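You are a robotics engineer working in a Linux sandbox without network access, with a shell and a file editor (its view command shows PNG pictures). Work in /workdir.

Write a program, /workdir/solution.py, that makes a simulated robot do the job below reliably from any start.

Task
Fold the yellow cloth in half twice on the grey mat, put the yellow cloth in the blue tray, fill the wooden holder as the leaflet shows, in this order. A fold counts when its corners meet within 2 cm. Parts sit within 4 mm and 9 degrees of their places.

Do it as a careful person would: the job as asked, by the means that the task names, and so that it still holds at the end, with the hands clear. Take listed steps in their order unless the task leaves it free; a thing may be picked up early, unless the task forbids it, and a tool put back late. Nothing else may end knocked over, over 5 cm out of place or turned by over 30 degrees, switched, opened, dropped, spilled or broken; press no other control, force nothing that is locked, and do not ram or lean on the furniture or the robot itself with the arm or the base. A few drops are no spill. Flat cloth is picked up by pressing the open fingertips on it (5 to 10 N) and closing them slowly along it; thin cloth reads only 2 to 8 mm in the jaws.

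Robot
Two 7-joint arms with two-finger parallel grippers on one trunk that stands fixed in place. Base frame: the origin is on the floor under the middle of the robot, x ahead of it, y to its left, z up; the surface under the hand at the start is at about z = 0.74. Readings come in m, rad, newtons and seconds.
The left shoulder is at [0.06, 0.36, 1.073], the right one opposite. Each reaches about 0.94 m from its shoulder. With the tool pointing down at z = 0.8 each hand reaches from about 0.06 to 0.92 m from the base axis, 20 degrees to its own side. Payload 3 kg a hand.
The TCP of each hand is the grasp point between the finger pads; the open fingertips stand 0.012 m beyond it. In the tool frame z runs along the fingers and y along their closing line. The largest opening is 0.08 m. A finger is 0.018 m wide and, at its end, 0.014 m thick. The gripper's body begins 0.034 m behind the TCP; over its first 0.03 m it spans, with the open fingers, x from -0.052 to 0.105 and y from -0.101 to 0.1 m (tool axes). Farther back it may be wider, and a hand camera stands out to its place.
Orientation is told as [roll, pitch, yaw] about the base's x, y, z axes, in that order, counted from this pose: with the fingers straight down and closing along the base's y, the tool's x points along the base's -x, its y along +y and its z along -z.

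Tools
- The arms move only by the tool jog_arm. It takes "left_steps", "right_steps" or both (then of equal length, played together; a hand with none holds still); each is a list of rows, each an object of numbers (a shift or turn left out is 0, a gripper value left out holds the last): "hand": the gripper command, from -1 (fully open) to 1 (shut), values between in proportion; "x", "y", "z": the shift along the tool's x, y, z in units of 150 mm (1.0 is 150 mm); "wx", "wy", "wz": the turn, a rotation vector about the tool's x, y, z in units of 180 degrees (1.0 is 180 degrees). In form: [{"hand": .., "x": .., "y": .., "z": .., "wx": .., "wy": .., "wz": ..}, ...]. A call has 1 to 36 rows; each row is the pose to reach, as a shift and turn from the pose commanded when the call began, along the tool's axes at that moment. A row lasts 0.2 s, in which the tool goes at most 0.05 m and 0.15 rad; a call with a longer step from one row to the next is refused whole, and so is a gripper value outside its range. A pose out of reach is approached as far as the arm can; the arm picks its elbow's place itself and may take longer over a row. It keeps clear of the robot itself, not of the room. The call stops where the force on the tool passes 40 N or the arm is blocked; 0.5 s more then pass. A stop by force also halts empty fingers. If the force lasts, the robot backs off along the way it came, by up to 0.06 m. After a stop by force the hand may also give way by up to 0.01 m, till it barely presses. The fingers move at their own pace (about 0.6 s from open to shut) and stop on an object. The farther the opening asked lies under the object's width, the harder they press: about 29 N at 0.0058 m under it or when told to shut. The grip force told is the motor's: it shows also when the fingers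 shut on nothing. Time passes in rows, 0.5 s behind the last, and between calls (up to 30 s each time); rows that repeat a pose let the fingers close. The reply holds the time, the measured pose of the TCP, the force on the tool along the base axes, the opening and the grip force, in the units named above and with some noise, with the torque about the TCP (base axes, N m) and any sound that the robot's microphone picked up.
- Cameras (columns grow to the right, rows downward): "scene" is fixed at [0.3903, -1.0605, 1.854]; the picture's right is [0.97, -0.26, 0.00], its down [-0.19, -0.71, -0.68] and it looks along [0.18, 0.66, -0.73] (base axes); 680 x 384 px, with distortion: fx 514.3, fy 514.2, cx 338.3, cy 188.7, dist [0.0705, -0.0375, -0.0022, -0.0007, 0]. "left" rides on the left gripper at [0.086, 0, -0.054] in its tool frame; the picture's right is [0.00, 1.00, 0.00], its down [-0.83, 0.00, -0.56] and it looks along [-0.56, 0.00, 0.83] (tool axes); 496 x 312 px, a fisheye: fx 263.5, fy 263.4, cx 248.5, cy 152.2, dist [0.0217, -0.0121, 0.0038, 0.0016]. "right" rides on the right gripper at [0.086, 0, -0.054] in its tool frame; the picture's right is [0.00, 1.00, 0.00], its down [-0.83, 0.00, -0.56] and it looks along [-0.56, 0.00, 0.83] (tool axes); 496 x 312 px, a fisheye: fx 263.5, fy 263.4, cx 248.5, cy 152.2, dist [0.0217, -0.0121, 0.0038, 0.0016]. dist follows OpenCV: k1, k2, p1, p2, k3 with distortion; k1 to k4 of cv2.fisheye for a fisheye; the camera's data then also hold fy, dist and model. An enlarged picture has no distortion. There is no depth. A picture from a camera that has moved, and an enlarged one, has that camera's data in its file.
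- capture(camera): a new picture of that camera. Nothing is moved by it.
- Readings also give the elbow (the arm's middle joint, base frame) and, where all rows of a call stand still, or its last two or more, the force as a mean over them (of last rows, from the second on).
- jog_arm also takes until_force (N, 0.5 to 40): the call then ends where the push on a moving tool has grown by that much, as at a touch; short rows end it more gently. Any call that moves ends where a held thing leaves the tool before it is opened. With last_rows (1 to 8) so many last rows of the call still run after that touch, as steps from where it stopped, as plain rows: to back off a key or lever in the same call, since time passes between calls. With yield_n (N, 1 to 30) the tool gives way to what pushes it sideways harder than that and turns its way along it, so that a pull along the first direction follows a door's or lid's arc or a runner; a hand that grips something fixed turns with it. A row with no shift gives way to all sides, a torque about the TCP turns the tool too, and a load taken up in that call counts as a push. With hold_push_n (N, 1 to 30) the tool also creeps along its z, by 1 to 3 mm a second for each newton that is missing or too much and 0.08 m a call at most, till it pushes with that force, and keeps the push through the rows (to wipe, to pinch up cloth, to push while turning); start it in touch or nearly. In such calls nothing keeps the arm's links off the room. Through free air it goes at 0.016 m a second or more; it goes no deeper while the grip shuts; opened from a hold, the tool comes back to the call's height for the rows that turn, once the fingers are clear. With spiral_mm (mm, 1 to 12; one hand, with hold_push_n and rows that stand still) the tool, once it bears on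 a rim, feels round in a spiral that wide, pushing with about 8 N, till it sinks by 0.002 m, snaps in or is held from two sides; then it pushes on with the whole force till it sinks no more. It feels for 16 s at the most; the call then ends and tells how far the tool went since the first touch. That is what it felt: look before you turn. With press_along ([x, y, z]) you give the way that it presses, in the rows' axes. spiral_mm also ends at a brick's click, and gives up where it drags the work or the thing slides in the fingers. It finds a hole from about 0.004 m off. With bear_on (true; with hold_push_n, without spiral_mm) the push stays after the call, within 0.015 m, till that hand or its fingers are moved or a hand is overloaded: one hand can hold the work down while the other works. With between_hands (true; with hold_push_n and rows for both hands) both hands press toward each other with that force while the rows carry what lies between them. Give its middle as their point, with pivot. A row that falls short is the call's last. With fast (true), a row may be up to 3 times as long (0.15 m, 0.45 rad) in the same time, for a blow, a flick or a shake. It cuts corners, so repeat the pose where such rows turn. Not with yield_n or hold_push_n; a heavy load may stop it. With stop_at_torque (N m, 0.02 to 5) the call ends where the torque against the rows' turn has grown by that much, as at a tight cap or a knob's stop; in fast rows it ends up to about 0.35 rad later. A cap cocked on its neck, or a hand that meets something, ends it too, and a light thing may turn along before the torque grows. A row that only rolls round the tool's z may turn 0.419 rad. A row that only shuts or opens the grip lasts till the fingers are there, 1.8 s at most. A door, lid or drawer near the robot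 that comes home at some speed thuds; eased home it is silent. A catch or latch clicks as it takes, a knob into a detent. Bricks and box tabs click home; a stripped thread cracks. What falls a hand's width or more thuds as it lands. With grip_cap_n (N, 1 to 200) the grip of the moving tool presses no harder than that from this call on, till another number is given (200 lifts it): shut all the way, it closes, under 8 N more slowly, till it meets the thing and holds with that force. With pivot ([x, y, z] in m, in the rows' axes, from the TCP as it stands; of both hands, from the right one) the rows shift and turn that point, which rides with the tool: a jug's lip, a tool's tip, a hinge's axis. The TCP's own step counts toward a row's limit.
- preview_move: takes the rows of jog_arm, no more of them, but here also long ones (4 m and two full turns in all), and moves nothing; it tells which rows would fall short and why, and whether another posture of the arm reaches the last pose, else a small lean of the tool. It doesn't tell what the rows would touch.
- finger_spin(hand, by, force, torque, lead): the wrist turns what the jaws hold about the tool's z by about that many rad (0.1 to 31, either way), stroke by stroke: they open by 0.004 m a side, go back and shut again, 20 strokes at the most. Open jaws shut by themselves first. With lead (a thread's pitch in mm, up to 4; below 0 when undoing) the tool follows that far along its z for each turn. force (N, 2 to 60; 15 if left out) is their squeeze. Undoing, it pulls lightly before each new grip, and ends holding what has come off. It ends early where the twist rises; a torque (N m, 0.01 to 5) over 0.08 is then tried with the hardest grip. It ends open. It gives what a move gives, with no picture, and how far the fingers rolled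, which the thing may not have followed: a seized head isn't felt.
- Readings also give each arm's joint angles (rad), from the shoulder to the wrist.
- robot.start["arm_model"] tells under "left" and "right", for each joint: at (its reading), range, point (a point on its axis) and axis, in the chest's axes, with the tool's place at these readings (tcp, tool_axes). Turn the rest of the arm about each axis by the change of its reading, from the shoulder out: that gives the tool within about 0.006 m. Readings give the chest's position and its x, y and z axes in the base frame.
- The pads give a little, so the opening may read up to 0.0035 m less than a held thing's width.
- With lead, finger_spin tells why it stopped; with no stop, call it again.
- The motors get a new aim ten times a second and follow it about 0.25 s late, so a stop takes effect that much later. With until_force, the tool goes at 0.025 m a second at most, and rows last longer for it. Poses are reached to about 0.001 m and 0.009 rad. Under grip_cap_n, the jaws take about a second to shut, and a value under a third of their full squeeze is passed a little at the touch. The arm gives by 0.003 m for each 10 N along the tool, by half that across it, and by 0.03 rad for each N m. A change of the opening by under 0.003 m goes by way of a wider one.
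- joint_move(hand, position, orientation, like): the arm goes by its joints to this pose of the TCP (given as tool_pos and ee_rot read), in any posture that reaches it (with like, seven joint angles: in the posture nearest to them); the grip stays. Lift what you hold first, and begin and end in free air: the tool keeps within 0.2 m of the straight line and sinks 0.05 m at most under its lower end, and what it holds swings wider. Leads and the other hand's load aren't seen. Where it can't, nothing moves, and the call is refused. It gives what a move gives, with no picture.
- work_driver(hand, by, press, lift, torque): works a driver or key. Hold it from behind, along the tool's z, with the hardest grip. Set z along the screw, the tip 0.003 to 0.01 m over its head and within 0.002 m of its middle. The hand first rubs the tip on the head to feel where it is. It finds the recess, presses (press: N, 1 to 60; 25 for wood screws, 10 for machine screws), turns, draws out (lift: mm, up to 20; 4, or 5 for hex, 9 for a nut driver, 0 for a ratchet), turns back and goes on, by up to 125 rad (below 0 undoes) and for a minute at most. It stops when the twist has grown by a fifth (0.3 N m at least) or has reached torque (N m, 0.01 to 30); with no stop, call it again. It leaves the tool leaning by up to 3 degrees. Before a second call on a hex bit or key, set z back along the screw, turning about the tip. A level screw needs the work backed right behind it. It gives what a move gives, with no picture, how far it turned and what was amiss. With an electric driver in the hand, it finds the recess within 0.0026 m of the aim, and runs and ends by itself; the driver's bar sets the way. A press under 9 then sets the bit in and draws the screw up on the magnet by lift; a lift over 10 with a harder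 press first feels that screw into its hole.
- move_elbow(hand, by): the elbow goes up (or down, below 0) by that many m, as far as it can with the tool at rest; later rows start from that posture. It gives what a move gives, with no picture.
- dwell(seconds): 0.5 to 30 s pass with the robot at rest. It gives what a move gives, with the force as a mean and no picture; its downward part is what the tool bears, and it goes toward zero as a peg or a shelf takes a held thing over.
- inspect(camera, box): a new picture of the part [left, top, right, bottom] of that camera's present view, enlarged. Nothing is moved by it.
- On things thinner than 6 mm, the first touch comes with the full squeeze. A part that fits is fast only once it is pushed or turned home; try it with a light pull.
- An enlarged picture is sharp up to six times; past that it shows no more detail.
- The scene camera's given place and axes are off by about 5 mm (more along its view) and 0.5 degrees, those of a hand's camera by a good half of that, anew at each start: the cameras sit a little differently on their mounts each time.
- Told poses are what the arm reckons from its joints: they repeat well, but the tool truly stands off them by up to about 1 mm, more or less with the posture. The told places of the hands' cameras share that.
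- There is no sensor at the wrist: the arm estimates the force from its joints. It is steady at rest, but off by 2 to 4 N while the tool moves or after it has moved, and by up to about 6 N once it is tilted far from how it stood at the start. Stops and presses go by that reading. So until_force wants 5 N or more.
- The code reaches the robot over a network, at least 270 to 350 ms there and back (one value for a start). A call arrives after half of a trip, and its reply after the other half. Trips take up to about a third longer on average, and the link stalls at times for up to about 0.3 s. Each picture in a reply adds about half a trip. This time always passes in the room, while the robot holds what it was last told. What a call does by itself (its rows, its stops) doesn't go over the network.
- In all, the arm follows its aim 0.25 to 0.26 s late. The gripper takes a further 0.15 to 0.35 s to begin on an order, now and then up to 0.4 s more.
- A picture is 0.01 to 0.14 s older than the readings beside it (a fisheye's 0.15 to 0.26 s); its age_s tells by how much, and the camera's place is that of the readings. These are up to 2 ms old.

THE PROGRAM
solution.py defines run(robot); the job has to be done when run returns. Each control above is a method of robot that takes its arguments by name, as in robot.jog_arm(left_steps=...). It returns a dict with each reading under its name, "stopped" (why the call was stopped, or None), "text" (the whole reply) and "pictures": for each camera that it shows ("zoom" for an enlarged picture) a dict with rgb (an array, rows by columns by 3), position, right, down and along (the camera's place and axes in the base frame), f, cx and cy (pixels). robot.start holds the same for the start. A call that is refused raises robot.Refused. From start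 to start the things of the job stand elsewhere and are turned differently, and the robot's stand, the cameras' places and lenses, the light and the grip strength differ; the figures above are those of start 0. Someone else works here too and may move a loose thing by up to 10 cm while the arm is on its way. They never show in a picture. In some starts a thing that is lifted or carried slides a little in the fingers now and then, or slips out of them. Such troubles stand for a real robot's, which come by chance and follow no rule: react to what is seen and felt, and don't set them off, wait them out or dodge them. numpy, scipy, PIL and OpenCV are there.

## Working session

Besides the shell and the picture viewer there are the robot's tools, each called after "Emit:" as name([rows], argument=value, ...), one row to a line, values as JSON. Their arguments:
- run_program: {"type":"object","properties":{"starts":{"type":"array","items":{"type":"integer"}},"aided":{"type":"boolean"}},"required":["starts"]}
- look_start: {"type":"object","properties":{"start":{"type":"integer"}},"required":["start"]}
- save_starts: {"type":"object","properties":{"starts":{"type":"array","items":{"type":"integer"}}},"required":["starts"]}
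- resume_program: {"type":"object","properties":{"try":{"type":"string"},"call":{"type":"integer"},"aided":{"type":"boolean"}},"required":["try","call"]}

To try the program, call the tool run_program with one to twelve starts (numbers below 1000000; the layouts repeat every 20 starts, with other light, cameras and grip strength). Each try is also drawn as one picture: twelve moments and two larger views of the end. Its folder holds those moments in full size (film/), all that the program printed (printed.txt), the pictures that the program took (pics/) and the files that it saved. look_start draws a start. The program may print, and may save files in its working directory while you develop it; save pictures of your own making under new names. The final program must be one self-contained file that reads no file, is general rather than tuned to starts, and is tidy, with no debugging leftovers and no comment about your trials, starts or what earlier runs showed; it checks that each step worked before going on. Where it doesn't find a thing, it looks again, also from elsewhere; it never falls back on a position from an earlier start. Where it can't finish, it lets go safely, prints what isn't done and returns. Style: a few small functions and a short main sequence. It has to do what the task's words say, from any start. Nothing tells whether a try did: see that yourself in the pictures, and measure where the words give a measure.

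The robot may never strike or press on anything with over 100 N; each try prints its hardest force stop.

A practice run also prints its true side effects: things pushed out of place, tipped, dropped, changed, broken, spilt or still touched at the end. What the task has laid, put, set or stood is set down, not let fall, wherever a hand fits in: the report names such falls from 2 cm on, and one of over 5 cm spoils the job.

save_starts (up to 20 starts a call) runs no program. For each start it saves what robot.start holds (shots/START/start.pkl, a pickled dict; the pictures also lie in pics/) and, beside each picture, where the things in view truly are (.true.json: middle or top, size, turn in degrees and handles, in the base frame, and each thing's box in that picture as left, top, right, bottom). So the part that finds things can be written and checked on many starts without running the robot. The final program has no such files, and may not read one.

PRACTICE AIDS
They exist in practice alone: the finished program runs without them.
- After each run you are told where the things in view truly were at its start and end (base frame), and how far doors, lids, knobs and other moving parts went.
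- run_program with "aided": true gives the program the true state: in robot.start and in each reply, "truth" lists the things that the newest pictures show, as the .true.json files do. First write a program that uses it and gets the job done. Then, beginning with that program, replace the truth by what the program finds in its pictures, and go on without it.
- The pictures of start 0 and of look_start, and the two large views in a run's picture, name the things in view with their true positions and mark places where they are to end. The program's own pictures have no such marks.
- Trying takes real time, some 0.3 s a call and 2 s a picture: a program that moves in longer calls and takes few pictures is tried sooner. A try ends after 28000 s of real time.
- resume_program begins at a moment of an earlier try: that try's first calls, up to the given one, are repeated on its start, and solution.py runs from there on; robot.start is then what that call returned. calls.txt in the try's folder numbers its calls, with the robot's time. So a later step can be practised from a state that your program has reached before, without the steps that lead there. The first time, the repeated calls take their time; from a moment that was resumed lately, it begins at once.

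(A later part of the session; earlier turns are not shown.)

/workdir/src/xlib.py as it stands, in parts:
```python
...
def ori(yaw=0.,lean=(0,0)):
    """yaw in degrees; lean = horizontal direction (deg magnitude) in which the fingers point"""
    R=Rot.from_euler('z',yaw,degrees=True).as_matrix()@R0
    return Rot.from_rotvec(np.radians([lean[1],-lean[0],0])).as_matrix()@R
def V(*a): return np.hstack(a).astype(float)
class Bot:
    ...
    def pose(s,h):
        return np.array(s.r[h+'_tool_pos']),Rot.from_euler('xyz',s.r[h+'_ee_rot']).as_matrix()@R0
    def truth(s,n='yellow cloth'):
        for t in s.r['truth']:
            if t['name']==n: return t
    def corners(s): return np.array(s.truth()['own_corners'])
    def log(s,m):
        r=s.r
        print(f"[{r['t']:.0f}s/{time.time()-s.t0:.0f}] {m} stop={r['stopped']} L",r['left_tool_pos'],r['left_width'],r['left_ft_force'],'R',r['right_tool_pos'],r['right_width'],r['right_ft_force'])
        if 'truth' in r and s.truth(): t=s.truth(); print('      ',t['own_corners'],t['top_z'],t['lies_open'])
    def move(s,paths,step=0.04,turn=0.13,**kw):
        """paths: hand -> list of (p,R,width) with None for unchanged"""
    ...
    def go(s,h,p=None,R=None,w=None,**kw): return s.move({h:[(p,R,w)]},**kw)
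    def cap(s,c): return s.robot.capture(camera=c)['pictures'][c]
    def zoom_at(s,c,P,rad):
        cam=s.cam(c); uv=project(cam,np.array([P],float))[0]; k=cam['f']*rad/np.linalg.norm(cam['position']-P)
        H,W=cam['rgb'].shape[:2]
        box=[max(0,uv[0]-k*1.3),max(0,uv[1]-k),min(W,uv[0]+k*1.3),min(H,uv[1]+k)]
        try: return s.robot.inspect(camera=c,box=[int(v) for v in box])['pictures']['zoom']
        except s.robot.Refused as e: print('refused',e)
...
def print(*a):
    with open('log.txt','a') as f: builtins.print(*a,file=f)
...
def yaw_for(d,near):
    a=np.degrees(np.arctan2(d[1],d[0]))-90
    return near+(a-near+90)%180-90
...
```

```bash
cd /workdir && cat src/e5.py && cat mont.py && ls runs/008_start70 && cat runs/008_start70/calls.txt | head -100
```

```text
# mode: 1 inner finger still, 0 symmetric, -1 outer still ; lean factor ; w ; inset ; carry
VAR=[(1,1,.035,.035,'open'),(-1,1,.035,.035,'spine'),(0,1,.035,.02,'open'),(1,0,.035,.05,'spine'),(1,1,.026,.035,'apex'),(1,1,.045,.05,'corner'),(-1,1,.026,.02,'open'),(0,1.6,.035,.035,'spine')]
def epinch(b,h,tip,d,near,w,mode,leanf,layers=1,gap=0.005,push=6,shot=True):
    lean=np.degrees(0.002*layers/(w+.014))*leanf
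    R=ori(yaw_for(d,near),d*lean); g=tip+d*(w/2-gap); z=0.752+0.001*layers
    b.move({h:[(V(g,0.84),R,w),(V(g,z+0.008),R,w)]})
    b.go(h,V(g,z-0.01),R,until_force=6,step=0.003)
    p=b.pose(h)[0]; m=mode if mode else 0.1
    b.move({h:[(p+V(d*m*(w-x)/2,0),R,x) for x in list(np.linspace(w,0,9))[1:]]+[(None,None,0)]*2},hold_push_n=push)
    if shot: b.zoom_at(h,b.pose(h)[0]-V(0,0,.01),0.05)
    p2=b.pose(h)[0]; b.go(h,p2+V(0,0,.012),ori(yaw_for(d,near)),step=0.01)
    print('PINCH',h,w,b.r[h+'_width'],'z',p[2],p2[2]); b.log('pinched')
    return b.r[h+'_width']>0.0006
def run(robot):
    b=Bot(robot); b.log('start'); v=VAR[variant(robot)]; print('VAR',v); mode,leanf,pw,inset,carry=v
    cen=np.array(b.truth()['centre'][:2]); lay,yc=LAY[tuple(cen)]
    x0=b.truth('grey mat')['top'][0]-0.34; tray=b.truth('cloth tray')
    O=outline(robot.start['pictures']['left'],cen); C=b.corners()[:,:2]
    e=unit(C[3]-C[2]); n=V(e[1],-e[0]); off=V(.007,-.014)
    def two(pts,w,RL=None,RR=None,**kw):
        return b.move({'left':[(V(x,yc+w/2,z),RL,None) for x,z in pts],'right':[(V(x,yc-w/2,z),RR,None) for x,z in pts]},**kw)
    for k in range(3):
        if epinch(b,'left',b.corners()[3,:2]-e*.01,n,-90,.04,mode,leanf,shot=False): break
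    b.go('left',b.pose('left')[0]+V(e*.04,0.01),ori(-90))
    for k in range(3):
        if epinch(b,'right',b.corners()[2,:2]+off,unit(.5*n+e),-45,.04,mode,leanf,shot=False): break
    two([(x0+.12,1.1),(x0-0.04,1.1)],0.19,ori(-90),ori(-50),step=0.03); b.log('hang')
    two([(x0-0.04,1.1)],0.285,until_force=5,step=.004); b.log('stretch')
    w=b.pose('left')[0][1]-b.pose('right')[0][1]-0.008; print('W',w+.008)
    two([(x0-0.04,0.92),(x0+0.19,0.92),(x0+.27,0.775)],w,step=0.02); b.log('laid')
    b.move({h:[(None,None,0.04)]*2+[(b.pose(h)[0]+V(0,0,.12),None,None)] for h in('left','right')})
    top_look(b,V(x0+.15,yc))
    C=b.corners()[:,:2]; e=unit(C[0]-C[1]); n=V(e[1],-e[0]); L=np.linalg.norm(C[0]-C[1]); print('EDGE',L,C[:2,0]-x0)
    b.go('right',V(C[1]-e*.1,.95),ori(90))
    for h,i,s in (('left',0,1),('right',1,-1)):
        for k in range(3):
            if epinch(b,h,b.corners()[i,:2]-e*s*inset,n,-90*s,pw,mode,leanf): break
    w=L-2*inset-.002
    two([(x0+.14,1.08),(x0-0.04,1.08)],w,ori(-90),ori(90),step=0.03); b.log('hang')
    two([(x0-0.04,0.92),(x0+0.19,0.92)],w,step=0.02); b.log('dragged')
    b.cap('left')
    C=b.corners()[:,:2]; e=unit(C[3]-C[2]); n=V(e[1],-e[0]); m=(C[3]+C[2])/2; print('EDGE',np.linalg.norm(C[3]-C[2]),C[2:,0]-x0)
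    g=pw-.005
    prof=[(.17,.11),(.12,.105),(g+.04,.06),(g+.005,.02),(g-.002,.008)]
    b.move({h:[(V(m+n*a+s*e*w/2,0.752+z),None,None) for a,z in prof] for h,s in(('left',1),('right',-1))},step=0.015); b.log('fold1')
    b.move({h:[(b.pose(h)[0]+V(-n*x/2,x*.1),None,x) for x in(.01,.02,.03,.04,.05,.06,.06)]+[(b.pose(h)[0]+V(-n*.03,.12),None,None)] for h in('left','right')},step=.02)
    top_look(b,V(x0+.12,yc))
    C=b.corners(); print('FOLD1',C[0]-C[3],C[1]-C[2]); C=C[:,:2]
    tip=(C[3]+C[0])/2+n*0.06; tgt=(C[2]+C[1])/2+n*.06
    L=np.linalg.norm(tgt-tip)
    epinch(b,'left',tip+e*abs((C[3]-C[0])@e)/2,-e,0,pw+.005,mode,leanf,2)
    g=pw
    prof=[(L-.05,.05),(L-.09,.09),(L/2,.11),(.10,.095),(g+.03,.06),(g+.005,.03),(g-.005,.014)]
    b.move({'left':[(V(tgt+e*a,0.752+z),None,None) for a,z in prof]},step=0.015); b.log('fold2')
    b.move({'left':[(b.pose('left')[0]+V(-e*x/2,x*.1),None,x) for x in(.01,.02,.03,.04,.05,.06,.06)]+[(b.pose('left')[0]+V(-e*.03,.12),None,None)]},step=.02)
    top_look(b,V(x0+.12,yc-.06))
    C=b.corners(); print('FOLD2',C[3]-C[2],C[0]-C[2],C[1]-C[2],b.truth()['top_z'],b.truth()['lies_open']); C=C[:,:2]
    c=n*(C@n).mean()+e*(C@e).min()
    tip,d={'open':(c+n*.05,e),'spine':(c+n*.07+e*.145,-e),'apex':(c+n*.14+e*.14,unit(-e-n)),'corner':(c,unit(e+n))}[carry]
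    epinch(b,'left',tip,d,0,0.05,mode,leanf,3,gap=.008)
    ln=0.145 if carry in('open','spine') else 0.2; ln-=.04
    p=b.pose('left')[0][:2]; T=np.array(tray['top'][:2]); far=T+d*(ln+.04)/2
    b.move({'left':[(V(p+d*ln*.3,.752+ln*.7),None,None),(V(p+d*ln*.8,.752+ln),None,None),(V(p+d*ln*.8,.81+ln),None,None),(V(far+d*.01,.81+ln),None,None)]},step=.015); b.log('carried')
    b.zoom_at('scene',V(far,.85),0.12)
    b.move({'left':[(V(far+d*.01,.765+ln),None,None),(V(far-d*.05,.756+ln-.025),None,None),(V(far-d*ln*.8,.756+ln*.4),None,None),(V(far-d*ln,.768),None,None)]},step=.012); b.log('laid')
    b.move({'left':[(b.pose('left')[0]+V(-d*x/4,x*.2),None,x) for x in(.01,.02,.03,.04,.05,.06,.06)]+[(b.pose('left')[0]+V(-d*.02,.12),None,None)]},step=.02)
    top_look(b,T)
    C=b.corners(); print('FOLD3',C[3]-C[2],C[0]-C[2],C[1]-C[2],b.truth()['top_z'],b.truth()['lies_open'])
import sys,cv2,numpy as np
def mont(ims,cols,scale=1.0,labels=None):
    ims=[cv2.resize(i,None,fx=scale,fy=scale,interpolation=cv2.INTER_AREA if scale<1 else cv2.INTER_CUBIC) for i in ims]
    h=max(i.shape[0] for i in ims); w=max(i.shape[1] for i in ims)
    rows=(len(ims)+cols-1)//cols
    o=np.zeros((rows*h,cols*w,3),np.uint8)
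    for k,i in enumerate(ims):
        if i.ndim==2: i=cv2.cvtColor(i,cv2.COLOR_GRAY2BGR)
        i=i.copy()
        if labels: cv2.putText(i,str(labels[k]),(4,16),0,0.55,(0,0,255),2)
        o[k//cols*h:k//cols*h+i.shape[0],k%cols*w:k%cols*w+i.shape[1]]=i
    return o
if __name__=='__main__':
    out,cols,scale=sys.argv[1],int(sys.argv[2]),float(sys.argv[3])
    fs=sys.argv[4:]
    cv2.imwrite(out,mont([cv2.imread(f) for f in fs],cols,scale,[ '/'.join([f.split('/')[-3] if f.count('/')>1 else '',f.split('/')[-1][:-4]]) for f in fs]))
calls.txt
film
film.png
log.txt
pics
printed.txt
solution.py
1 3.5 s jog_arm
2 5.4 s jog_arm
3 8.3 s jog_arm
4 9.6 s jog_arm
5 11.2 s jog_arm
6 13.2 s jog_arm
7 16.1 s jog_arm
8 17.4 s jog_arm
9 18.7 s jog_arm
10 21.9 s jog_arm
11 23.7 s jog_arm
12 26.7 s jog_arm
13 28.0 s jog_arm
14 33.3 s jog_arm
15 36.4 s jog_arm
16 44.3 s jog_arm
17 47.3 s jog_arm
18 50.9 s jog_arm
19 52.1 s jog_arm
20 52.5 s inspect
21 56.4 s jog_arm
22 60.1 s jog_arm
23 62.0 s jog_arm
24 64.8 s jog_arm
25 65.2 s inspect
26 66.8 s jog_arm
27 69.1 s jog_arm
28 71.0 s jog_arm
29 73.9 s jog_arm
30 74.3 s inspect
31 76.5 s jog_arm
32 81.8 s jog_arm
33 87.6 s jog_arm
34 88.0 s capture
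35 92.9 s jog_arm
36 96.4 s jog_arm
37 99.9 s jog_arm
38 100.9 s jog_arm
39 101.3 s inspect
40 103.8 s jog_arm
41 105.6 s jog_arm
42 108.4 s jog_arm
43 108.8 s inspect
44 110.2 s jog_arm
45 115.7 s jog_arm
46 119.2 s jog_arm
47 121.0 s jog_arm
48 122.1 s jog_arm
49 122.5 s inspect
50 124.8 s jog_arm
51 126.9 s jog_arm
52 129.8 s jog_arm
53 130.2 s inspect
54 131.7 s jog_arm
55 139.9 s jog_arm
56 141.1 s jog_arm
57 141.5 s inspect
58 146.3 s jog_arm
59 149.8 s jog_arm
60 151.4 s jog_arm
61 152.5 s jog_arm
62 152.9 s inspect
```

View /workdir/runs/008_start70/film.png

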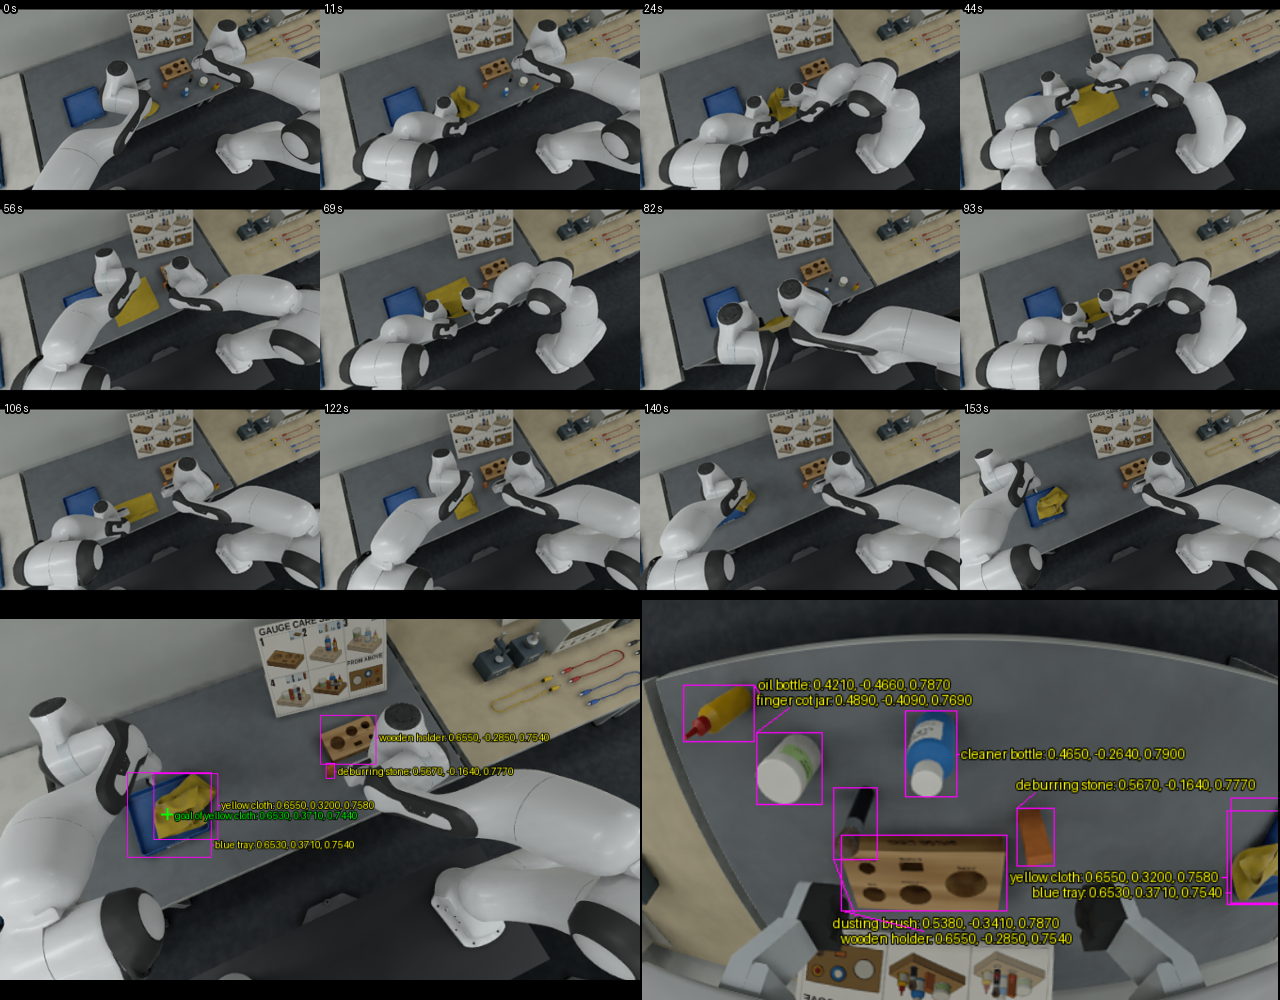

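```bash
cd /workdir && cat runs/008_start70/log.txt | tail -30; ls runs/008_start70/pics; cat runs/008_start70/printed.txt; cat shots/10/pics/000_scene.true.json
```

```text
[82s/198] hang stop=None L [0.3505, 0.1826, 1.0806] 0.0026 [1.6, 0.1, -2.3] R [0.3502, -0.0029, 1.0799] 0.0026 [0.0, 0.5, -0.6]
       [[0.339, 0.228, 1.069], [0.357, -0.034, 1.082], [0.366, -0.048, 0.799], [0.362, 0.231, 0.802]] 1.083 0.08
[88s/213] dragged stop=None L [0.5788, 0.1821, 0.9198] 0.0026 [1.6, 0.5, -0.8] R [0.5799, -0.0032, 0.9194] 0.0026 [-0.9, 1.4, -0.2]
       [[0.566, 0.227, 0.909], [0.587, -0.035, 0.919], [0.43, -0.055, 0.741], [0.432, 0.232, 0.743]] 0.922 0.52
EDGE 0.28700696855651436 [0.04  0.042]
[93s/230] fold1 stop=None L [0.4597, 0.1803, 0.7603] 0.0026 [1.4, -0.6, -0.5] R [0.4585, -0.0044, 0.7607] 0.0026 [-1.2, 0.9, 1.1]
       [[0.441, 0.221, 0.747], [0.451, -0.036, 0.77], [0.43, -0.055, 0.741], [0.432, 0.232, 0.743]] 0.77 0.49
[101s/241] look stop=None L [0.5099, 0.0905, 0.98] 0.08 [0.3, -0.5, -2.0] R [0.4281, -0.1795, 0.9803] 0.08 [-0.5, 1.8, -0.3]
       [[0.433, 0.228, 0.743], [0.444, -0.037, 0.767], [0.43, -0.055, 0.741], [0.432, 0.232, 0.741]] 0.767 0.49
FOLD1 [ 0.001 -0.004  0.002] [0.014 0.018 0.026]
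STOP stopped in row 5 (left hand): the force on the tool changed by as much as was asked; the commanded pose now lies on the row's line, as far along as the tool got
PINCH left 0.04 0.0064 z 0.7541 0.7537
[110s/263] pinched stop=None L [0.4914, 0.1963, 0.7628] 0.0064 [0.9, -0.2, -1.1] R [0.4284, -0.1798, 0.9804] 0.08 [-0.6, 1.4, 0.0]
       [[0.44, 0.219, 0.766], [0.444, -0.038, 0.767], [0.43, -0.055, 0.741], [0.442, 0.22, 0.765]] 0.768 0.46
[116s/280] fold2 stop=None L [0.4967, -0.0165, 0.7664] 0.0064 [0.8, 0.6, -0.2] R [0.4284, -0.1798, 0.9805] 0.08 [-0.6, 1.8, -0.9]
       [[0.442, 0.0, 0.771], [0.442, -0.04, 0.764], [0.43, -0.056, 0.741], [0.449, 0.007, 0.77]] 0.771 0.26
[122s/290] look stop=None L [0.5102, 0.0294, 0.98] 0.08 [0.6, -0.6, -2.2] R [0.4286, -0.2398, 0.9807] 0.08 [0.3, 0.5, -0.6]
       [[0.443, -0.057, 0.767], [0.441, -0.043, 0.763], [0.43, -0.056, 0.741], [0.444, -0.049, 0.768]] 0.768 0.26
FOLD2 [0.014 0.007 0.027] [ 0.013 -0.001  0.026] [0.011 0.013 0.022] 0.768 0.26
STOP stopped in row 6 (left hand): the force on the tool changed by as much as was asked; the commanded pose now lies on the row's line, as far along as the tool got
PINCH left 0.05 0.0101 z 0.7554 0.7551
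[132s/317] pinched stop=None L [0.51, 0.0459, 0.7633] 0.0101 [-0.6, -0.7, -2.5] R [0.4286, -0.2399, 0.9806] 0.08 [-0.3, 0.1, 0.5]
       [[0.438, -0.063, 0.766], [0.438, -0.049, 0.763], [0.424, -0.061, 0.741], [0.439, -0.053, 0.766]] 0.768 0.24
[141s/346] carried stop=None L [0.6527, 0.2873, 0.9158] 0.0101 [1.1, -0.8, -0.8] R [0.4285, -0.24, 0.9807] 0.08 [-1.3, 1.2, 0.9]
       [[0.654, 0.184, 0.748], [0.649, 0.179, 0.753], [0.564, 0.263, 0.77], [0.584, 0.254, 0.801]] 0.917 0.16
[146s/360] laid stop=None L [0.6533, 0.4033, 0.7671] 0.0101 [0.1, -0.7, -0.6] R [0.4285, -0.2399, 0.9807] 0.08 [-0.6, 1.2, 0.0]
       [[0.663, 0.211, 0.744], [0.664, 0.2, 0.749], [0.567, 0.273, 0.768], [0.59, 0.301, 0.774]] 0.786 0.31
[152s/371] look stop=None L [0.6538, 0.3711, 0.9804] 0.08 [-0.3, 0.0, -1.6] R [0.4285, -0.2398, 0.9795] 0.08 [-0.6, 0.9, -0.4]
       [[0.664, 0.213, 0.752], [0.668, 0.205, 0.748], [0.571, 0.266, 0.757], [0.591, 0.304, 0.773]] 0.791 0.31
FOLD3 [0.02  0.038 0.016] [ 0.093 -0.053 -0.005] [ 0.097 -0.061 -0.009] 0.791 0.31
000_left.json
000_left.png
000_right.json
000_right.png
000_scene.json
000_scene.png
027_zoom.json
027_zoom.png
034_zoom.json
034_zoom.png
040_zoom.json
040_zoom.png
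047_left.json
047_left.png
054_zoom.json
054_zoom.png
059_zoom.json
059_zoom.png
067_zoom.json
067_zoom.png
072_zoom.json
072_zoom.png
077_zoom.json
077_zoom.png
083_zoom.json
083_zoom.png
{"time_s": 0.0, "things": [{"name": "yellow cloth", "centre": [0.545, 0.014, 0.757], "corners": [[0.633, -0.016, 0.77], [0.617, 0.063, 0.751], [0.435, 0.106, 0.741], [0.464, -0.078, 0.741]], "top_z": 0.796, "own_corners": [[0.543, 0.035, 0.741], [0.598, 0.002, 0.741], [0.456, -0.066, 0.741], [0.435, 0.106, 0.741]], "lies_open": 0.31, "box": [240, 170, 320, 220]}, {"name": "grey mat", "top": [0.73, 0.045, 0.74], "size": [1.26, 0.68], "yaw": -90.0}, {"name": "cloth tray", "top": [0.653, 0.371, 0.744], "size": [0.209, 0.209], "yaw": -89.0}, {"name": "finger cot jar", "centre": [0.489, -0.409, 0.769], "size": [0.05, 0.05, 0.058], "yaw": -170.0, "tilt": 0, "foot_top_z": [0.74, 0.798], "box": [375, 256, 398, 288]}, {"name": "cleaner bottle", "centre": [0.465, -0.264, 0.79], "size": [0.038, 0.038, 0.1], "yaw": -43.0, "tilt": 0, "foot_top_z": [0.74, 0.84], "box": [327, 220, 343, 259]}, {"name": "oil bottle", "centre": [0.421, -0.466, 0.787], "size": [0.028, 0.028, 0.094], "yaw": 9.0, "tilt": 0, "foot_top_z": [0.74, 0.834], "box": [376, 280, 391, 316]}, {"name": "dusting brush", "centre": [0.538, -0.341, 0.787], "size": [0.023, 0.023, 0.094], "yaw": -114.0, "tilt": 0, "foot_top_z": [0.74, 0.834], "box": [376, 225, 385, 258]}, {"name": "deburring stone", "centre": [0.567, -0.164, 0.777], "size": [0.025, 0.012, 0.075], "yaw": -81.0, "tilt": 0, "foot_top_z": [0.74, 0.815], "box": [333, 194, 343, 221]}, {"name": "wooden holder", "centre": [0.655, -0.285, 0.754], "size": [0.19, 0.11, 0.028], "yaw": -90.0, "tilt": 0, "foot_top_z": [0.74, 0.768], "box": [355, 194, 437, 252]}]}
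```

```bash
cd /workdir && cat > src/e6.py <<'EOF'
def rep(b,m):
    C=b.corners(); D=np.linalg.norm(C[:,None]-C[None],axis=-1); D2=np.linalg.norm(C[:,None,:2]-C[None,:,:2],axis=-1)
    print(m,'max3',round(D.max(),3),'max2',round(D2.max(),3),b.truth()['top_z'],b.truth()['lies_open'],b.truth()['corners'])
def run(robot):
    b=Bot(robot); b.r=robot.dwell(seconds=0.5); b.log('start'); rep(b,'start')
    T=V(0.653,0.371); g=V(0.495,0.012); R=ori(-90); w=0.08; h='left'
    b.move({h:[(V(g,0.84),R,w),(V(g,.772),R,w)]})
    b.go(h,V(g,.745),R,until_force=6,step=0.003); b.log('touch')
    p=b.pose(h)[0]
    b.move({h:[(p+V(.0002*(i%2),0,0),R,x) for i,x in enumerate(np.linspace(w,0,14))]+[(None,None,0)]*2},hold_push_n=8); b.log('pinched')
    b.cap('left')
    b.go(h,V(g,.83),step=.01); b.log('lifted'); rep(b,'lift'); b.cap('left'); b.cap('right')
    b.go(h,V(T,.83),step=.02); b.log('carried')
    b.go(h,V(T,.775),step=.01); b.go(h,V(T,.745),until_force=6,step=.003); b.log('down'); b.cap('left')
    p=b.pose(h)[0]
    b.move({h:[(p+V(.0002*(i%2),0,0),R,x) for i,x in enumerate(np.linspace(0.01,w,14))]},hold_push_n=4); b.log('opened')
    b.cap('left')
    b.go(h,V(T,.86),step=.02); b.log('up'); rep(b,'end'); b.cap('left')
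EOF
cat src/xlib.py src/e6.py > solution.py
```

```text
(no output)
```

Emit:
resume_program(try="008_start70", call=49, aided=true)

```text
start 70: the program ran to its end; ended at 164 s after 16 calls; force stops 0; side effects: none; picture: runs/009_start70/film.png
truly, at the start (base frame, m): yellow cloth middle [0.545, 0.014, 0.757], its own corners [[0.543, 0.035, 0.741], [0.598, 0.002, 0.741], [0.456, -0.066, 0.741], [0.435, 0.106, 0.741]], 31% lying open; grey mat top [0.73, 0.045, 0.74], turned -90.0 degrees; cloth tray top [0.653, 0.371, 0.744], turned -89.0 degrees; finger cot jar middle [0.489, -0.409, 0.769], turned -170.0 degrees; cleaner bottle middle [0.465, -0.264, 0.79], turned -43.0 degrees; oil bottle middle [0.421, -0.466, 0.787], turned 9.0 degrees; dusting brush middle [0.538, -0.341, 0.787], turned -114.0 degrees; deburring stone middle [0.567, -0.164, 0.777], turned -81.0 degrees; wooden holder middle [0.655, -0.285, 0.754], turned -90.0 degrees
truly, at the end (base frame, m): yellow cloth middle [0.644, 0.349, 0.752], its own corners [[0.641, 0.304, 0.747], [0.558, 0.287, 0.772], [0.55, 0.275, 0.764], [0.609, 0.317, 0.747]], 27% lying open; grey mat top [0.73, 0.045, 0.74], turned -90.0 degrees; cloth tray top [0.653, 0.371, 0.744], turned -89.0 degrees; finger cot jar middle [0.489, -0.409, 0.769], turned -170.0 degrees; cleaner bottle middle [0.465, -0.264, 0.79], turned -43.0 degrees; oil bottle middle [0.421, -0.466, 0.787], turned 9.0 degrees; dusting brush middle [0.538, -0.341, 0.787], turned -114.0 degrees; deburring stone middle [0.567, -0.164, 0.777], turned -81.0 degrees; blue tray middle [0.653, 0.371, 0.754], turned -89.0 degrees; wooden holder middle [0.655, -0.285, 0.754], turned -90.0 degrees
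```

```bash
cd /workdir; cat runs/009_start70/log.txt; ls runs/009_start70/pics; python3 mont.py v/a.png 3 1 $(ls runs/009_start70/pics/*.png | tail -7)
```

```text
[124s/1] start stop=None L [0.51, 0.0295, 0.9801] 0.08 [0.7, -0.7, -2.2] R [0.4287, -0.2399, 0.9806] 0.08 [-0.2, 0.2, -0.2]
       [[0.443, -0.057, 0.767], [0.441, -0.043, 0.763], [0.43, -0.056, 0.741], [0.444, -0.049, 0.768]] 0.768 0.26
start max3 0.031 max2 0.017 0.768 0.26 [[0.575, -0.063, 0.741], [0.58, 0.085, 0.741], [0.432, 0.088, 0.743], [0.43, -0.056, 0.741]]
STOP stopped in row 8 (left hand): the force on the tool changed by as much as was asked; the commanded pose now lies on the row's line, as far along as the tool got
[130s/10] touch stop=stopped in row 8 (left hand): the force on the tool changed by as much as was asked; the commanded pose now lies on the row's line, as far along as the tool got L [0.4951, 0.0121, 0.7565] 0.08 [1.3, 0.1, 0.2] R [0.4286, -0.24, 0.9806] 0.08 [-0.6, 2.6, 0.8]
       [[0.44, -0.053, 0.761], [0.438, -0.051, 0.758], [0.429, -0.057, 0.741], [0.44, -0.046, 0.761]] 0.761 0.26
[135s/28] pinched stop=None L [0.4959, 0.0118, 0.7556] 0.0032 [-0.2, 1.3, 6.9] R [0.4286, -0.24, 0.9806] 0.08 [0.2, 0.2, 0.1]
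       [[0.45, -0.051, 0.756], [0.442, -0.049, 0.76], [0.431, -0.056, 0.741], [0.458, -0.037, 0.753]] 0.775 0.25
[138s/40] lifted stop=None L [0.4945, 0.0129, 0.8264] 0.0029 [2.1, -0.2, -2.7] R [0.4287, -0.24, 0.9805] 0.08 [-1.7, -0.5, 1.9]
       [[0.481, -0.052, 0.77], [0.439, -0.05, 0.762], [0.43, -0.057, 0.741], [0.477, -0.046, 0.787]] 0.843 0.22
lift max3 0.067 max2 0.051 0.843 0.22 [[0.575, -0.062, 0.741], [0.579, 0.054, 0.768], [0.433, 0.062, 0.766], [0.43, -0.057, 0.741]]
[144s/67] carried stop=None L [0.6533, 0.3701, 0.8304] 0.0029 [-0.3, -0.7, -0.5] R [0.4285, -0.2401, 0.9806] 0.08 [0.5, 0.4, 1.0]
       [[0.636, 0.308, 0.773], [0.56, 0.292, 0.781], [0.545, 0.28, 0.774], [0.636, 0.312, 0.791]] 0.847 0.23
STOP stopped in row 4 (left hand): the force on the tool changed by as much as was asked; the commanded pose now lies on the row's line, as far along as the tool got
[148s/84] down stop=stopped in row 4 (left hand): the force on the tool changed by as much as was asked; the commanded pose now lies on the row's line, as far along as the tool got L [0.6541, 0.3717, 0.7713] 0.0029 [-0.2, 0.1, -0.3] R [0.4285, -0.24, 0.9806] 0.08 [-0.6, 0.0, -1.1]
       [[0.635, 0.308, 0.748], [0.56, 0.29, 0.779], [0.546, 0.279, 0.774], [0.621, 0.319, 0.747]] 0.788 0.25
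[161s/139] opened stop=None L [0.6532, 0.3714, 0.762] 0.0792 [-0.1, 1.1, 3.3] R [0.4286, -0.24, 0.9806] 0.08 [-1.0, -0.7, 0.0]
       [[0.64, 0.304, 0.747], [0.559, 0.286, 0.772], [0.55, 0.275, 0.765], [0.612, 0.319, 0.748]] 0.778 0.26
[163s/150] up stop=None L [0.654, 0.3705, 0.8581] 0.0795 [1.3, -0.2, -2.5] R [0.4289, -0.2399, 0.9805] 0.08 [-1.8, -1.4, -0.3]
       [[0.641, 0.304, 0.747], [0.558, 0.287, 0.772], [0.55, 0.275, 0.764], [0.609, 0.317, 0.747]] 0.778 0.27
end max3 0.097 max2 0.096 0.778 0.27 [[0.723, 0.398, 0.769], [0.578, 0.418, 0.749], [0.55, 0.275, 0.764], [0.682, 0.264, 0.778]]
068_zoom.json
068_zoom.png
074_left.json
074_left.png
077_left.json
077_left.png
078_right.json
078_right.png
083_left.json
083_left.png
086_left.json
086_left.png
088_left.json
088_left.png
```

View /workdir/v/a.png

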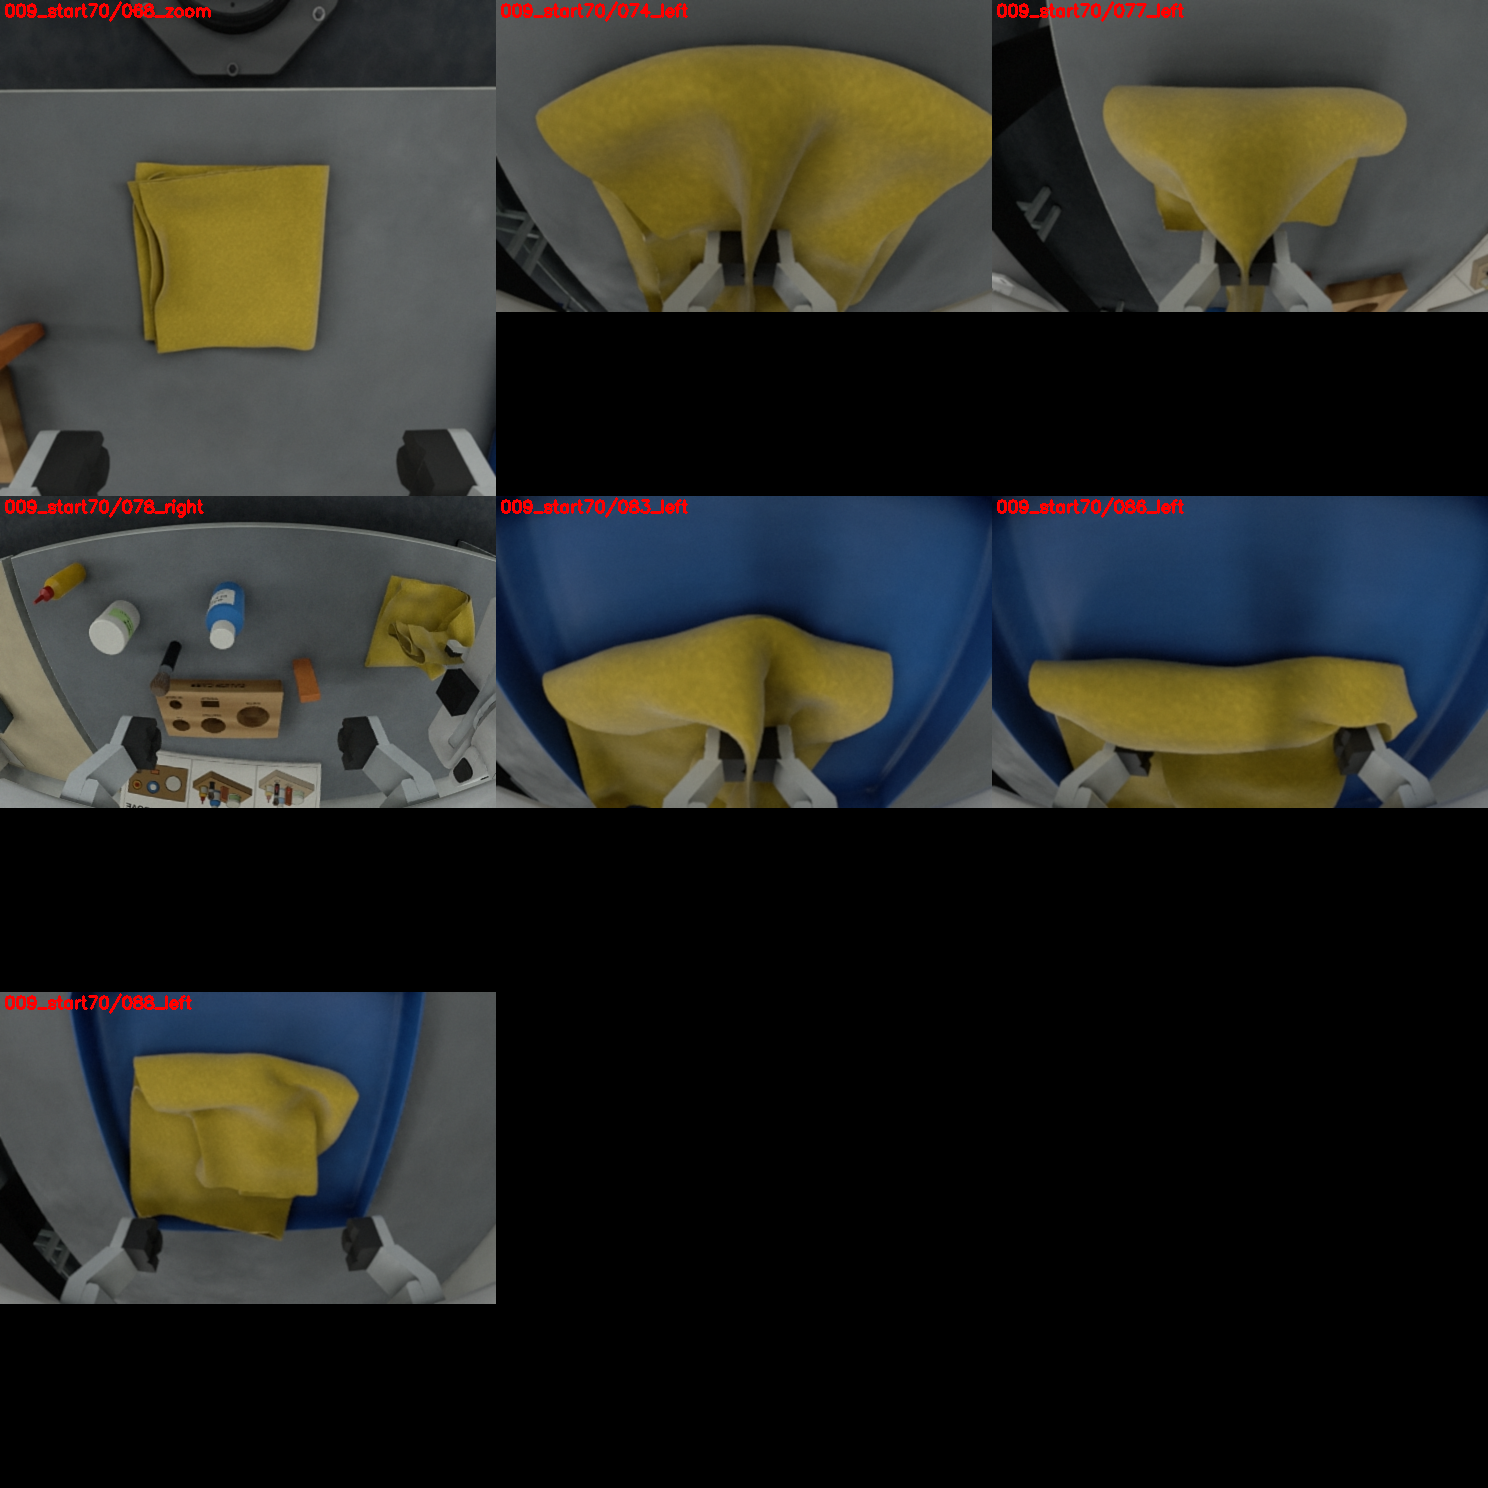

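```bash
cd /workdir && cat > src/e6.py <<'EOF'
def rep(b,m):
    C=b.corners(); D=np.linalg.norm(C[:,None]-C[None],axis=-1); D2=np.linalg.norm(C[:,None,:2]-C[None,:,:2],axis=-1)
    print(m,'max3',round(D.max(),3),'max2',round(D2.max(),3),b.truth()['top_z'],b.truth()['lies_open'],b.truth()['corners'])
def side(b,rad=.07): b.zoom_at('right',b.pose('left')[0]-V(0,0,rad*.6),rad)
def run(robot):
    b=Bot(robot); b.r=robot.dwell(seconds=0.5); rep(b,'start'); h='left'
    T=V(0.653,0.371); yaw=yaw_for(d,near); R=ori(yaw,d*lean); g=tip+d*(w/2-.005)
    b.move({h:[(V(g,0.84),R,w),(V(g,.775),R,w)],'right':[(V(.50,-.30,.95),ori(40,(0,10)),None)]*2})
    b.go(h,V(g,.745),R,until_force=6,step=0.003); b.log('touch'); b.cap(h)
    p=b.pose(h)[0]
    b.move({h:[(p+V(d*(w-x)/2,0),R,x) for x in np.linspace(w,0,12)[1:]]+[(None,None,0)]*2},hold_push_n=8); b.log('pinched')
    b.cap(h); p=b.pose(h)[0][:2]; far=T+d*(ln+.04)/2
    b.move({h:[(V(p+d*ln*.3,.752+ln*.7),None,None),(V(p+d*ln*.8,.752+ln),None,None),(V(p+d*ln*.8,.81+ln),None,None)]},step=.02); b.log('lifted'); rep(b,'lift'); side(b,.12)
    b.go(h,V(far+d*.01,.81+ln),step=.02); b.log('carried')
    b.move({h:[(V(far+d*.01,.765+ln),None,None),(V(far-d*.05,.756+ln-.025),None,None),(V(far-d*ln*.8,.756+ln*.4),None,None),(V(far-d*ln,.768),None,None)]},step=.015); b.log('laid')
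    b.cap(h)
    b.move({h:[(b.pose(h)[0]+V(-d*x/4,x*.2),None,x) for x in(.01,.02,.03,.04,.05,.06,.06)]+[(b.pose(h)[0]+V(-d*.02,.12),None,None)]},step=.02)
    b.log('up'); rep(b,'end'); b.cap(h)
EOF
cat > mk.sh <<'EOF'
#!/bin/bash
# mk.sh exp 'params'
(cat src/xlib.py; echo "$2"; cat src/$1.py) > solution.py
EOF
chmod +x mk.sh; ./mk.sh e6 'tip=V(.430,-.056);d=unit(V(1,1));near=-45;lean=1.5;w=.07;ln=.145'
```

```text
(no output)
```

Emit:
resume_program(try="008_start70", call=49, aided=true)

```text
start 70: the program crashed; ended at 139 s after 7 calls; force stops 0; side effects: wiping cloth is still touched; picture: runs/010_start70/film.png
truly, at the start (base frame, m): yellow cloth middle [0.545, 0.014, 0.757], its own corners [[0.543, 0.035, 0.741], [0.598, 0.002, 0.741], [0.456, -0.066, 0.741], [0.435, 0.106, 0.741]], 31% lying open; grey mat top [0.73, 0.045, 0.74], turned -90.0 degrees; cloth tray top [0.653, 0.371, 0.744], turned -89.0 degrees; finger cot jar middle [0.489, -0.409, 0.769], turned -170.0 degrees; cleaner bottle middle [0.465, -0.264, 0.79], turned -43.0 degrees; oil bottle middle [0.421, -0.466, 0.787], turned 9.0 degrees; dusting brush middle [0.538, -0.341, 0.787], turned -114.0 degrees; deburring stone middle [0.567, -0.164, 0.777], turned -81.0 degrees; wooden holder middle [0.655, -0.285, 0.754], turned -90.0 degrees
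truly, at the end (base frame, m): yellow cloth middle [0.556, 0.078, 0.89], its own corners [[0.584, 0.062, 0.971], [0.562, 0.067, 0.969], [0.558, 0.071, 0.94], [0.584, 0.063, 0.967]], 11% lying open; grey mat top [0.73, 0.045, 0.74], turned -90.0 degrees; finger cot jar middle [0.489, -0.409, 0.769], turned -170.0 degrees; cleaner bottle middle [0.465, -0.264, 0.79], turned -43.0 degrees; oil bottle middle [0.421, -0.466, 0.787], turned 9.0 degrees; dusting brush middle [0.538, -0.341, 0.787], turned -114.0 degrees; deburring stone middle [0.567, -0.164, 0.777], turned -81.0 degrees; wooden holder middle [0.655, -0.285, 0.754], turned -90.0 degrees; blue tray middle [0.653, 0.371, 0.754], turned -89.0 degrees; leaflet middle [0.913, -0.302, 0.873], turned -98.0 degrees
Traceback (most recent call last):
  File "solution.py", line 133, in run
    b.move({h:[(V(p+d*ln*.3,.752+ln*.7),None,None),(V(p+d*ln*.8,.752+ln),None,None),(V(p+d*ln*.8,.81+ln),None,None)]},step=.02); b.log('lifted'); rep(b,'lift'); side(b,.12)
                                                                                                                                                                 ~~~~^^^^^^^
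  File "solution.py", line 124, in side
    def side(b,rad=.07): b.zoom_at('right',b.pose('left')[0]-V(0,0,rad*.6),rad)
                         ~~~~~~~~~^^^^^^^^^^^^^^^^^^^^^^^^^^^^^^^^^^^^^^^^^^^^^
  File "solution.py", line 62, in zoom_at
    cam=s.cam(c); uv=project(cam,np.array([P],float))[0]; k=cam['f']*rad/np.linalg.norm(cam['position']-P)
  File "solution.py", line 68, in cam
    st=s.robot.start; cam=dict(st['pictures'][c])
                               ~~~~~~~~~~~~~~^^^
KeyError: 'right'
```

```bash
cd /workdir && ./mk.sh e6 'tip=V(.475,-.059);d=unit(V(0,1));near=0;lean=2;w=.055;ln=.10'
```

```text
(no output)
```

Emit:
resume_program(try="008_start70", call=49, aided=true)

```text
start 70: the program crashed; ended at 137 s after 7 calls; force stops 0; side effects: wiping cloth is still touched; picture: runs/011_start70/film.png
truly, at the start (base frame, m): yellow cloth middle [0.545, 0.014, 0.757], its own corners [[0.543, 0.035, 0.741], [0.598, 0.002, 0.741], [0.456, -0.066, 0.741], [0.435, 0.106, 0.741]], 31% lying open; grey mat top [0.73, 0.045, 0.74], turned -90.0 degrees; cloth tray top [0.653, 0.371, 0.744], turned -89.0 degrees; finger cot jar middle [0.489, -0.409, 0.769], turned -170.0 degrees; cleaner bottle middle [0.465, -0.264, 0.79], turned -43.0 degrees; oil bottle middle [0.421, -0.466, 0.787], turned 9.0 degrees; dusting brush middle [0.538, -0.341, 0.787], turned -114.0 degrees; deburring stone middle [0.567, -0.164, 0.777], turned -81.0 degrees; wooden holder middle [0.655, -0.285, 0.754], turned -90.0 degrees
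truly, at the end (base frame, m): yellow cloth middle [0.498, 0.068, 0.848], its own corners [[0.442, 0.081, 0.925], [0.446, 0.074, 0.923], [0.434, 0.053, 0.89], [0.443, 0.082, 0.924]], 9% lying open; grey mat top [0.73, 0.045, 0.74], turned -90.0 degrees; cloth tray top [0.653, 0.371, 0.744], turned -89.0 degrees; finger cot jar middle [0.489, -0.409, 0.769], turned -170.0 degrees; cleaner bottle middle [0.465, -0.264, 0.79], turned -43.0 degrees; oil bottle middle [0.421, -0.466, 0.787], turned 9.0 degrees; dusting brush middle [0.538, -0.341, 0.787], turned -114.0 degrees; deburring stone middle [0.567, -0.164, 0.777], turned -81.0 degrees; wooden holder middle [0.655, -0.285, 0.754], turned -90.0 degrees; blue tray middle [0.653, 0.371, 0.754], turned -89.0 degrees; leaflet middle [0.913, -0.302, 0.873], turned -98.0 degrees
Traceback (most recent call last):
  File "solution.py", line 133, in run
    b.move({h:[(V(p+d*ln*.3,.752+ln*.7),None,None),(V(p+d*ln*.8,.752+ln),None,None),(V(p+d*ln*.8,.81+ln),None,None)]},step=.02); b.log('lifted'); rep(b,'lift'); side(b,.12)
                                                                                                                                                                 ~~~~^^^^^^^
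  File "solution.py", line 124, in side
    def side(b,rad=.07): b.zoom_at('right',b.pose('left')[0]-V(0,0,rad*.6),rad)
                         ~~~~~~~~~^^^^^^^^^^^^^^^^^^^^^^^^^^^^^^^^^^^^^^^^^^^^^
  File "solution.py", line 62, in zoom_at
    cam=s.cam(c); uv=project(cam,np.array([P],float))[0]; k=cam['f']*rad/np.linalg.norm(cam['position']-P)
  File "solution.py", line 68, in cam
    st=s.robot.start; cam=dict(st['pictures'][c])
                               ~~~~~~~~~~~~~~^^^
KeyError: 'right'
```

```bash
cd /workdir; for r in 010 011; do cat runs/${r}_start70/log.txt | sed 's/ R \[.*//; s/stop=stopped.* got//' | grep -v ^STOP; done;  python3 mont.py v/a.png 5 0.7 $(ls runs/010_start70/pics/*.png | tail -5) $(ls runs/011_start70/pics/*.png | tail -5)
```

```text
start max3 0.031 max2 0.017 0.768 0.26 [[0.575, -0.063, 0.741], [0.58, 0.085, 0.741], [0.432, 0.088, 0.743], [0.43, -0.056, 0.741]]
[130s/8] touch  L [0.4521, -0.0348, 0.754] 0.0699 [0.7, 0.1, 1.6]
       [[0.444, -0.058, 0.764], [0.441, -0.046, 0.761], [0.429, -0.056, 0.741], [0.445, -0.049, 0.765]] 0.765 0.26
[134s/28] pinched stop=None L [0.476, -0.0111, 0.7549] 0.0052 [-1.8, -4.1, 8.2]
       [[0.501, -0.02, 0.773], [0.479, -0.016, 0.772], [0.475, -0.012, 0.743], [0.501, -0.019, 0.77]] 0.773 0.23
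[138s/48] lifted stop=None L [0.5589, 0.0714, 0.9506] 0.0049 [2.4, -0.8, -1.7]
       [[0.584, 0.062, 0.97], [0.562, 0.067, 0.968], [0.558, 0.071, 0.939], [0.584, 0.063, 0.966]] 0.97 0.11
lift max3 0.041 max2 0.028 0.97 0.11 [[0.626, 0.033, 0.851], [0.576, 0.129, 0.819], [0.475, 0.103, 0.904], [0.594, -0.011, 0.861]]
start max3 0.031 max2 0.017 0.768 0.26 [[0.575, -0.063, 0.741], [0.58, 0.085, 0.741], [0.432, 0.088, 0.743], [0.43, -0.056, 0.741]]
[129s/8] touch  L [0.4762, -0.0372, 0.7542] 0.0551 [0.6, 0.1, 1.1]
       [[0.444, -0.058, 0.763], [0.441, -0.046, 0.76], [0.429, -0.056, 0.741], [0.446, -0.05, 0.765]] 0.765 0.26
[133s/23] pinched stop=None L [0.4759, -0.0111, 0.755] 0.0075 [1.0, -4.2, 8.3]
       [[0.439, -0.007, 0.774], [0.444, -0.01, 0.77], [0.44, -0.036, 0.744], [0.443, -0.006, 0.775]] 0.775 0.23
[137s/35] lifted stop=None L [0.4764, 0.0699, 0.9054] 0.0058 [1.0, 0.5, -2.9]
       [[0.442, 0.081, 0.925], [0.446, 0.073, 0.923], [0.434, 0.053, 0.89], [0.444, 0.082, 0.924]] 0.925 0.09
lift max3 0.046 max2 0.031 0.925 0.09 [[0.557, 0.022, 0.891], [0.572, 0.094, 0.784], [0.426, 0.083, 0.795], [0.431, 0.055, 0.819]]
```

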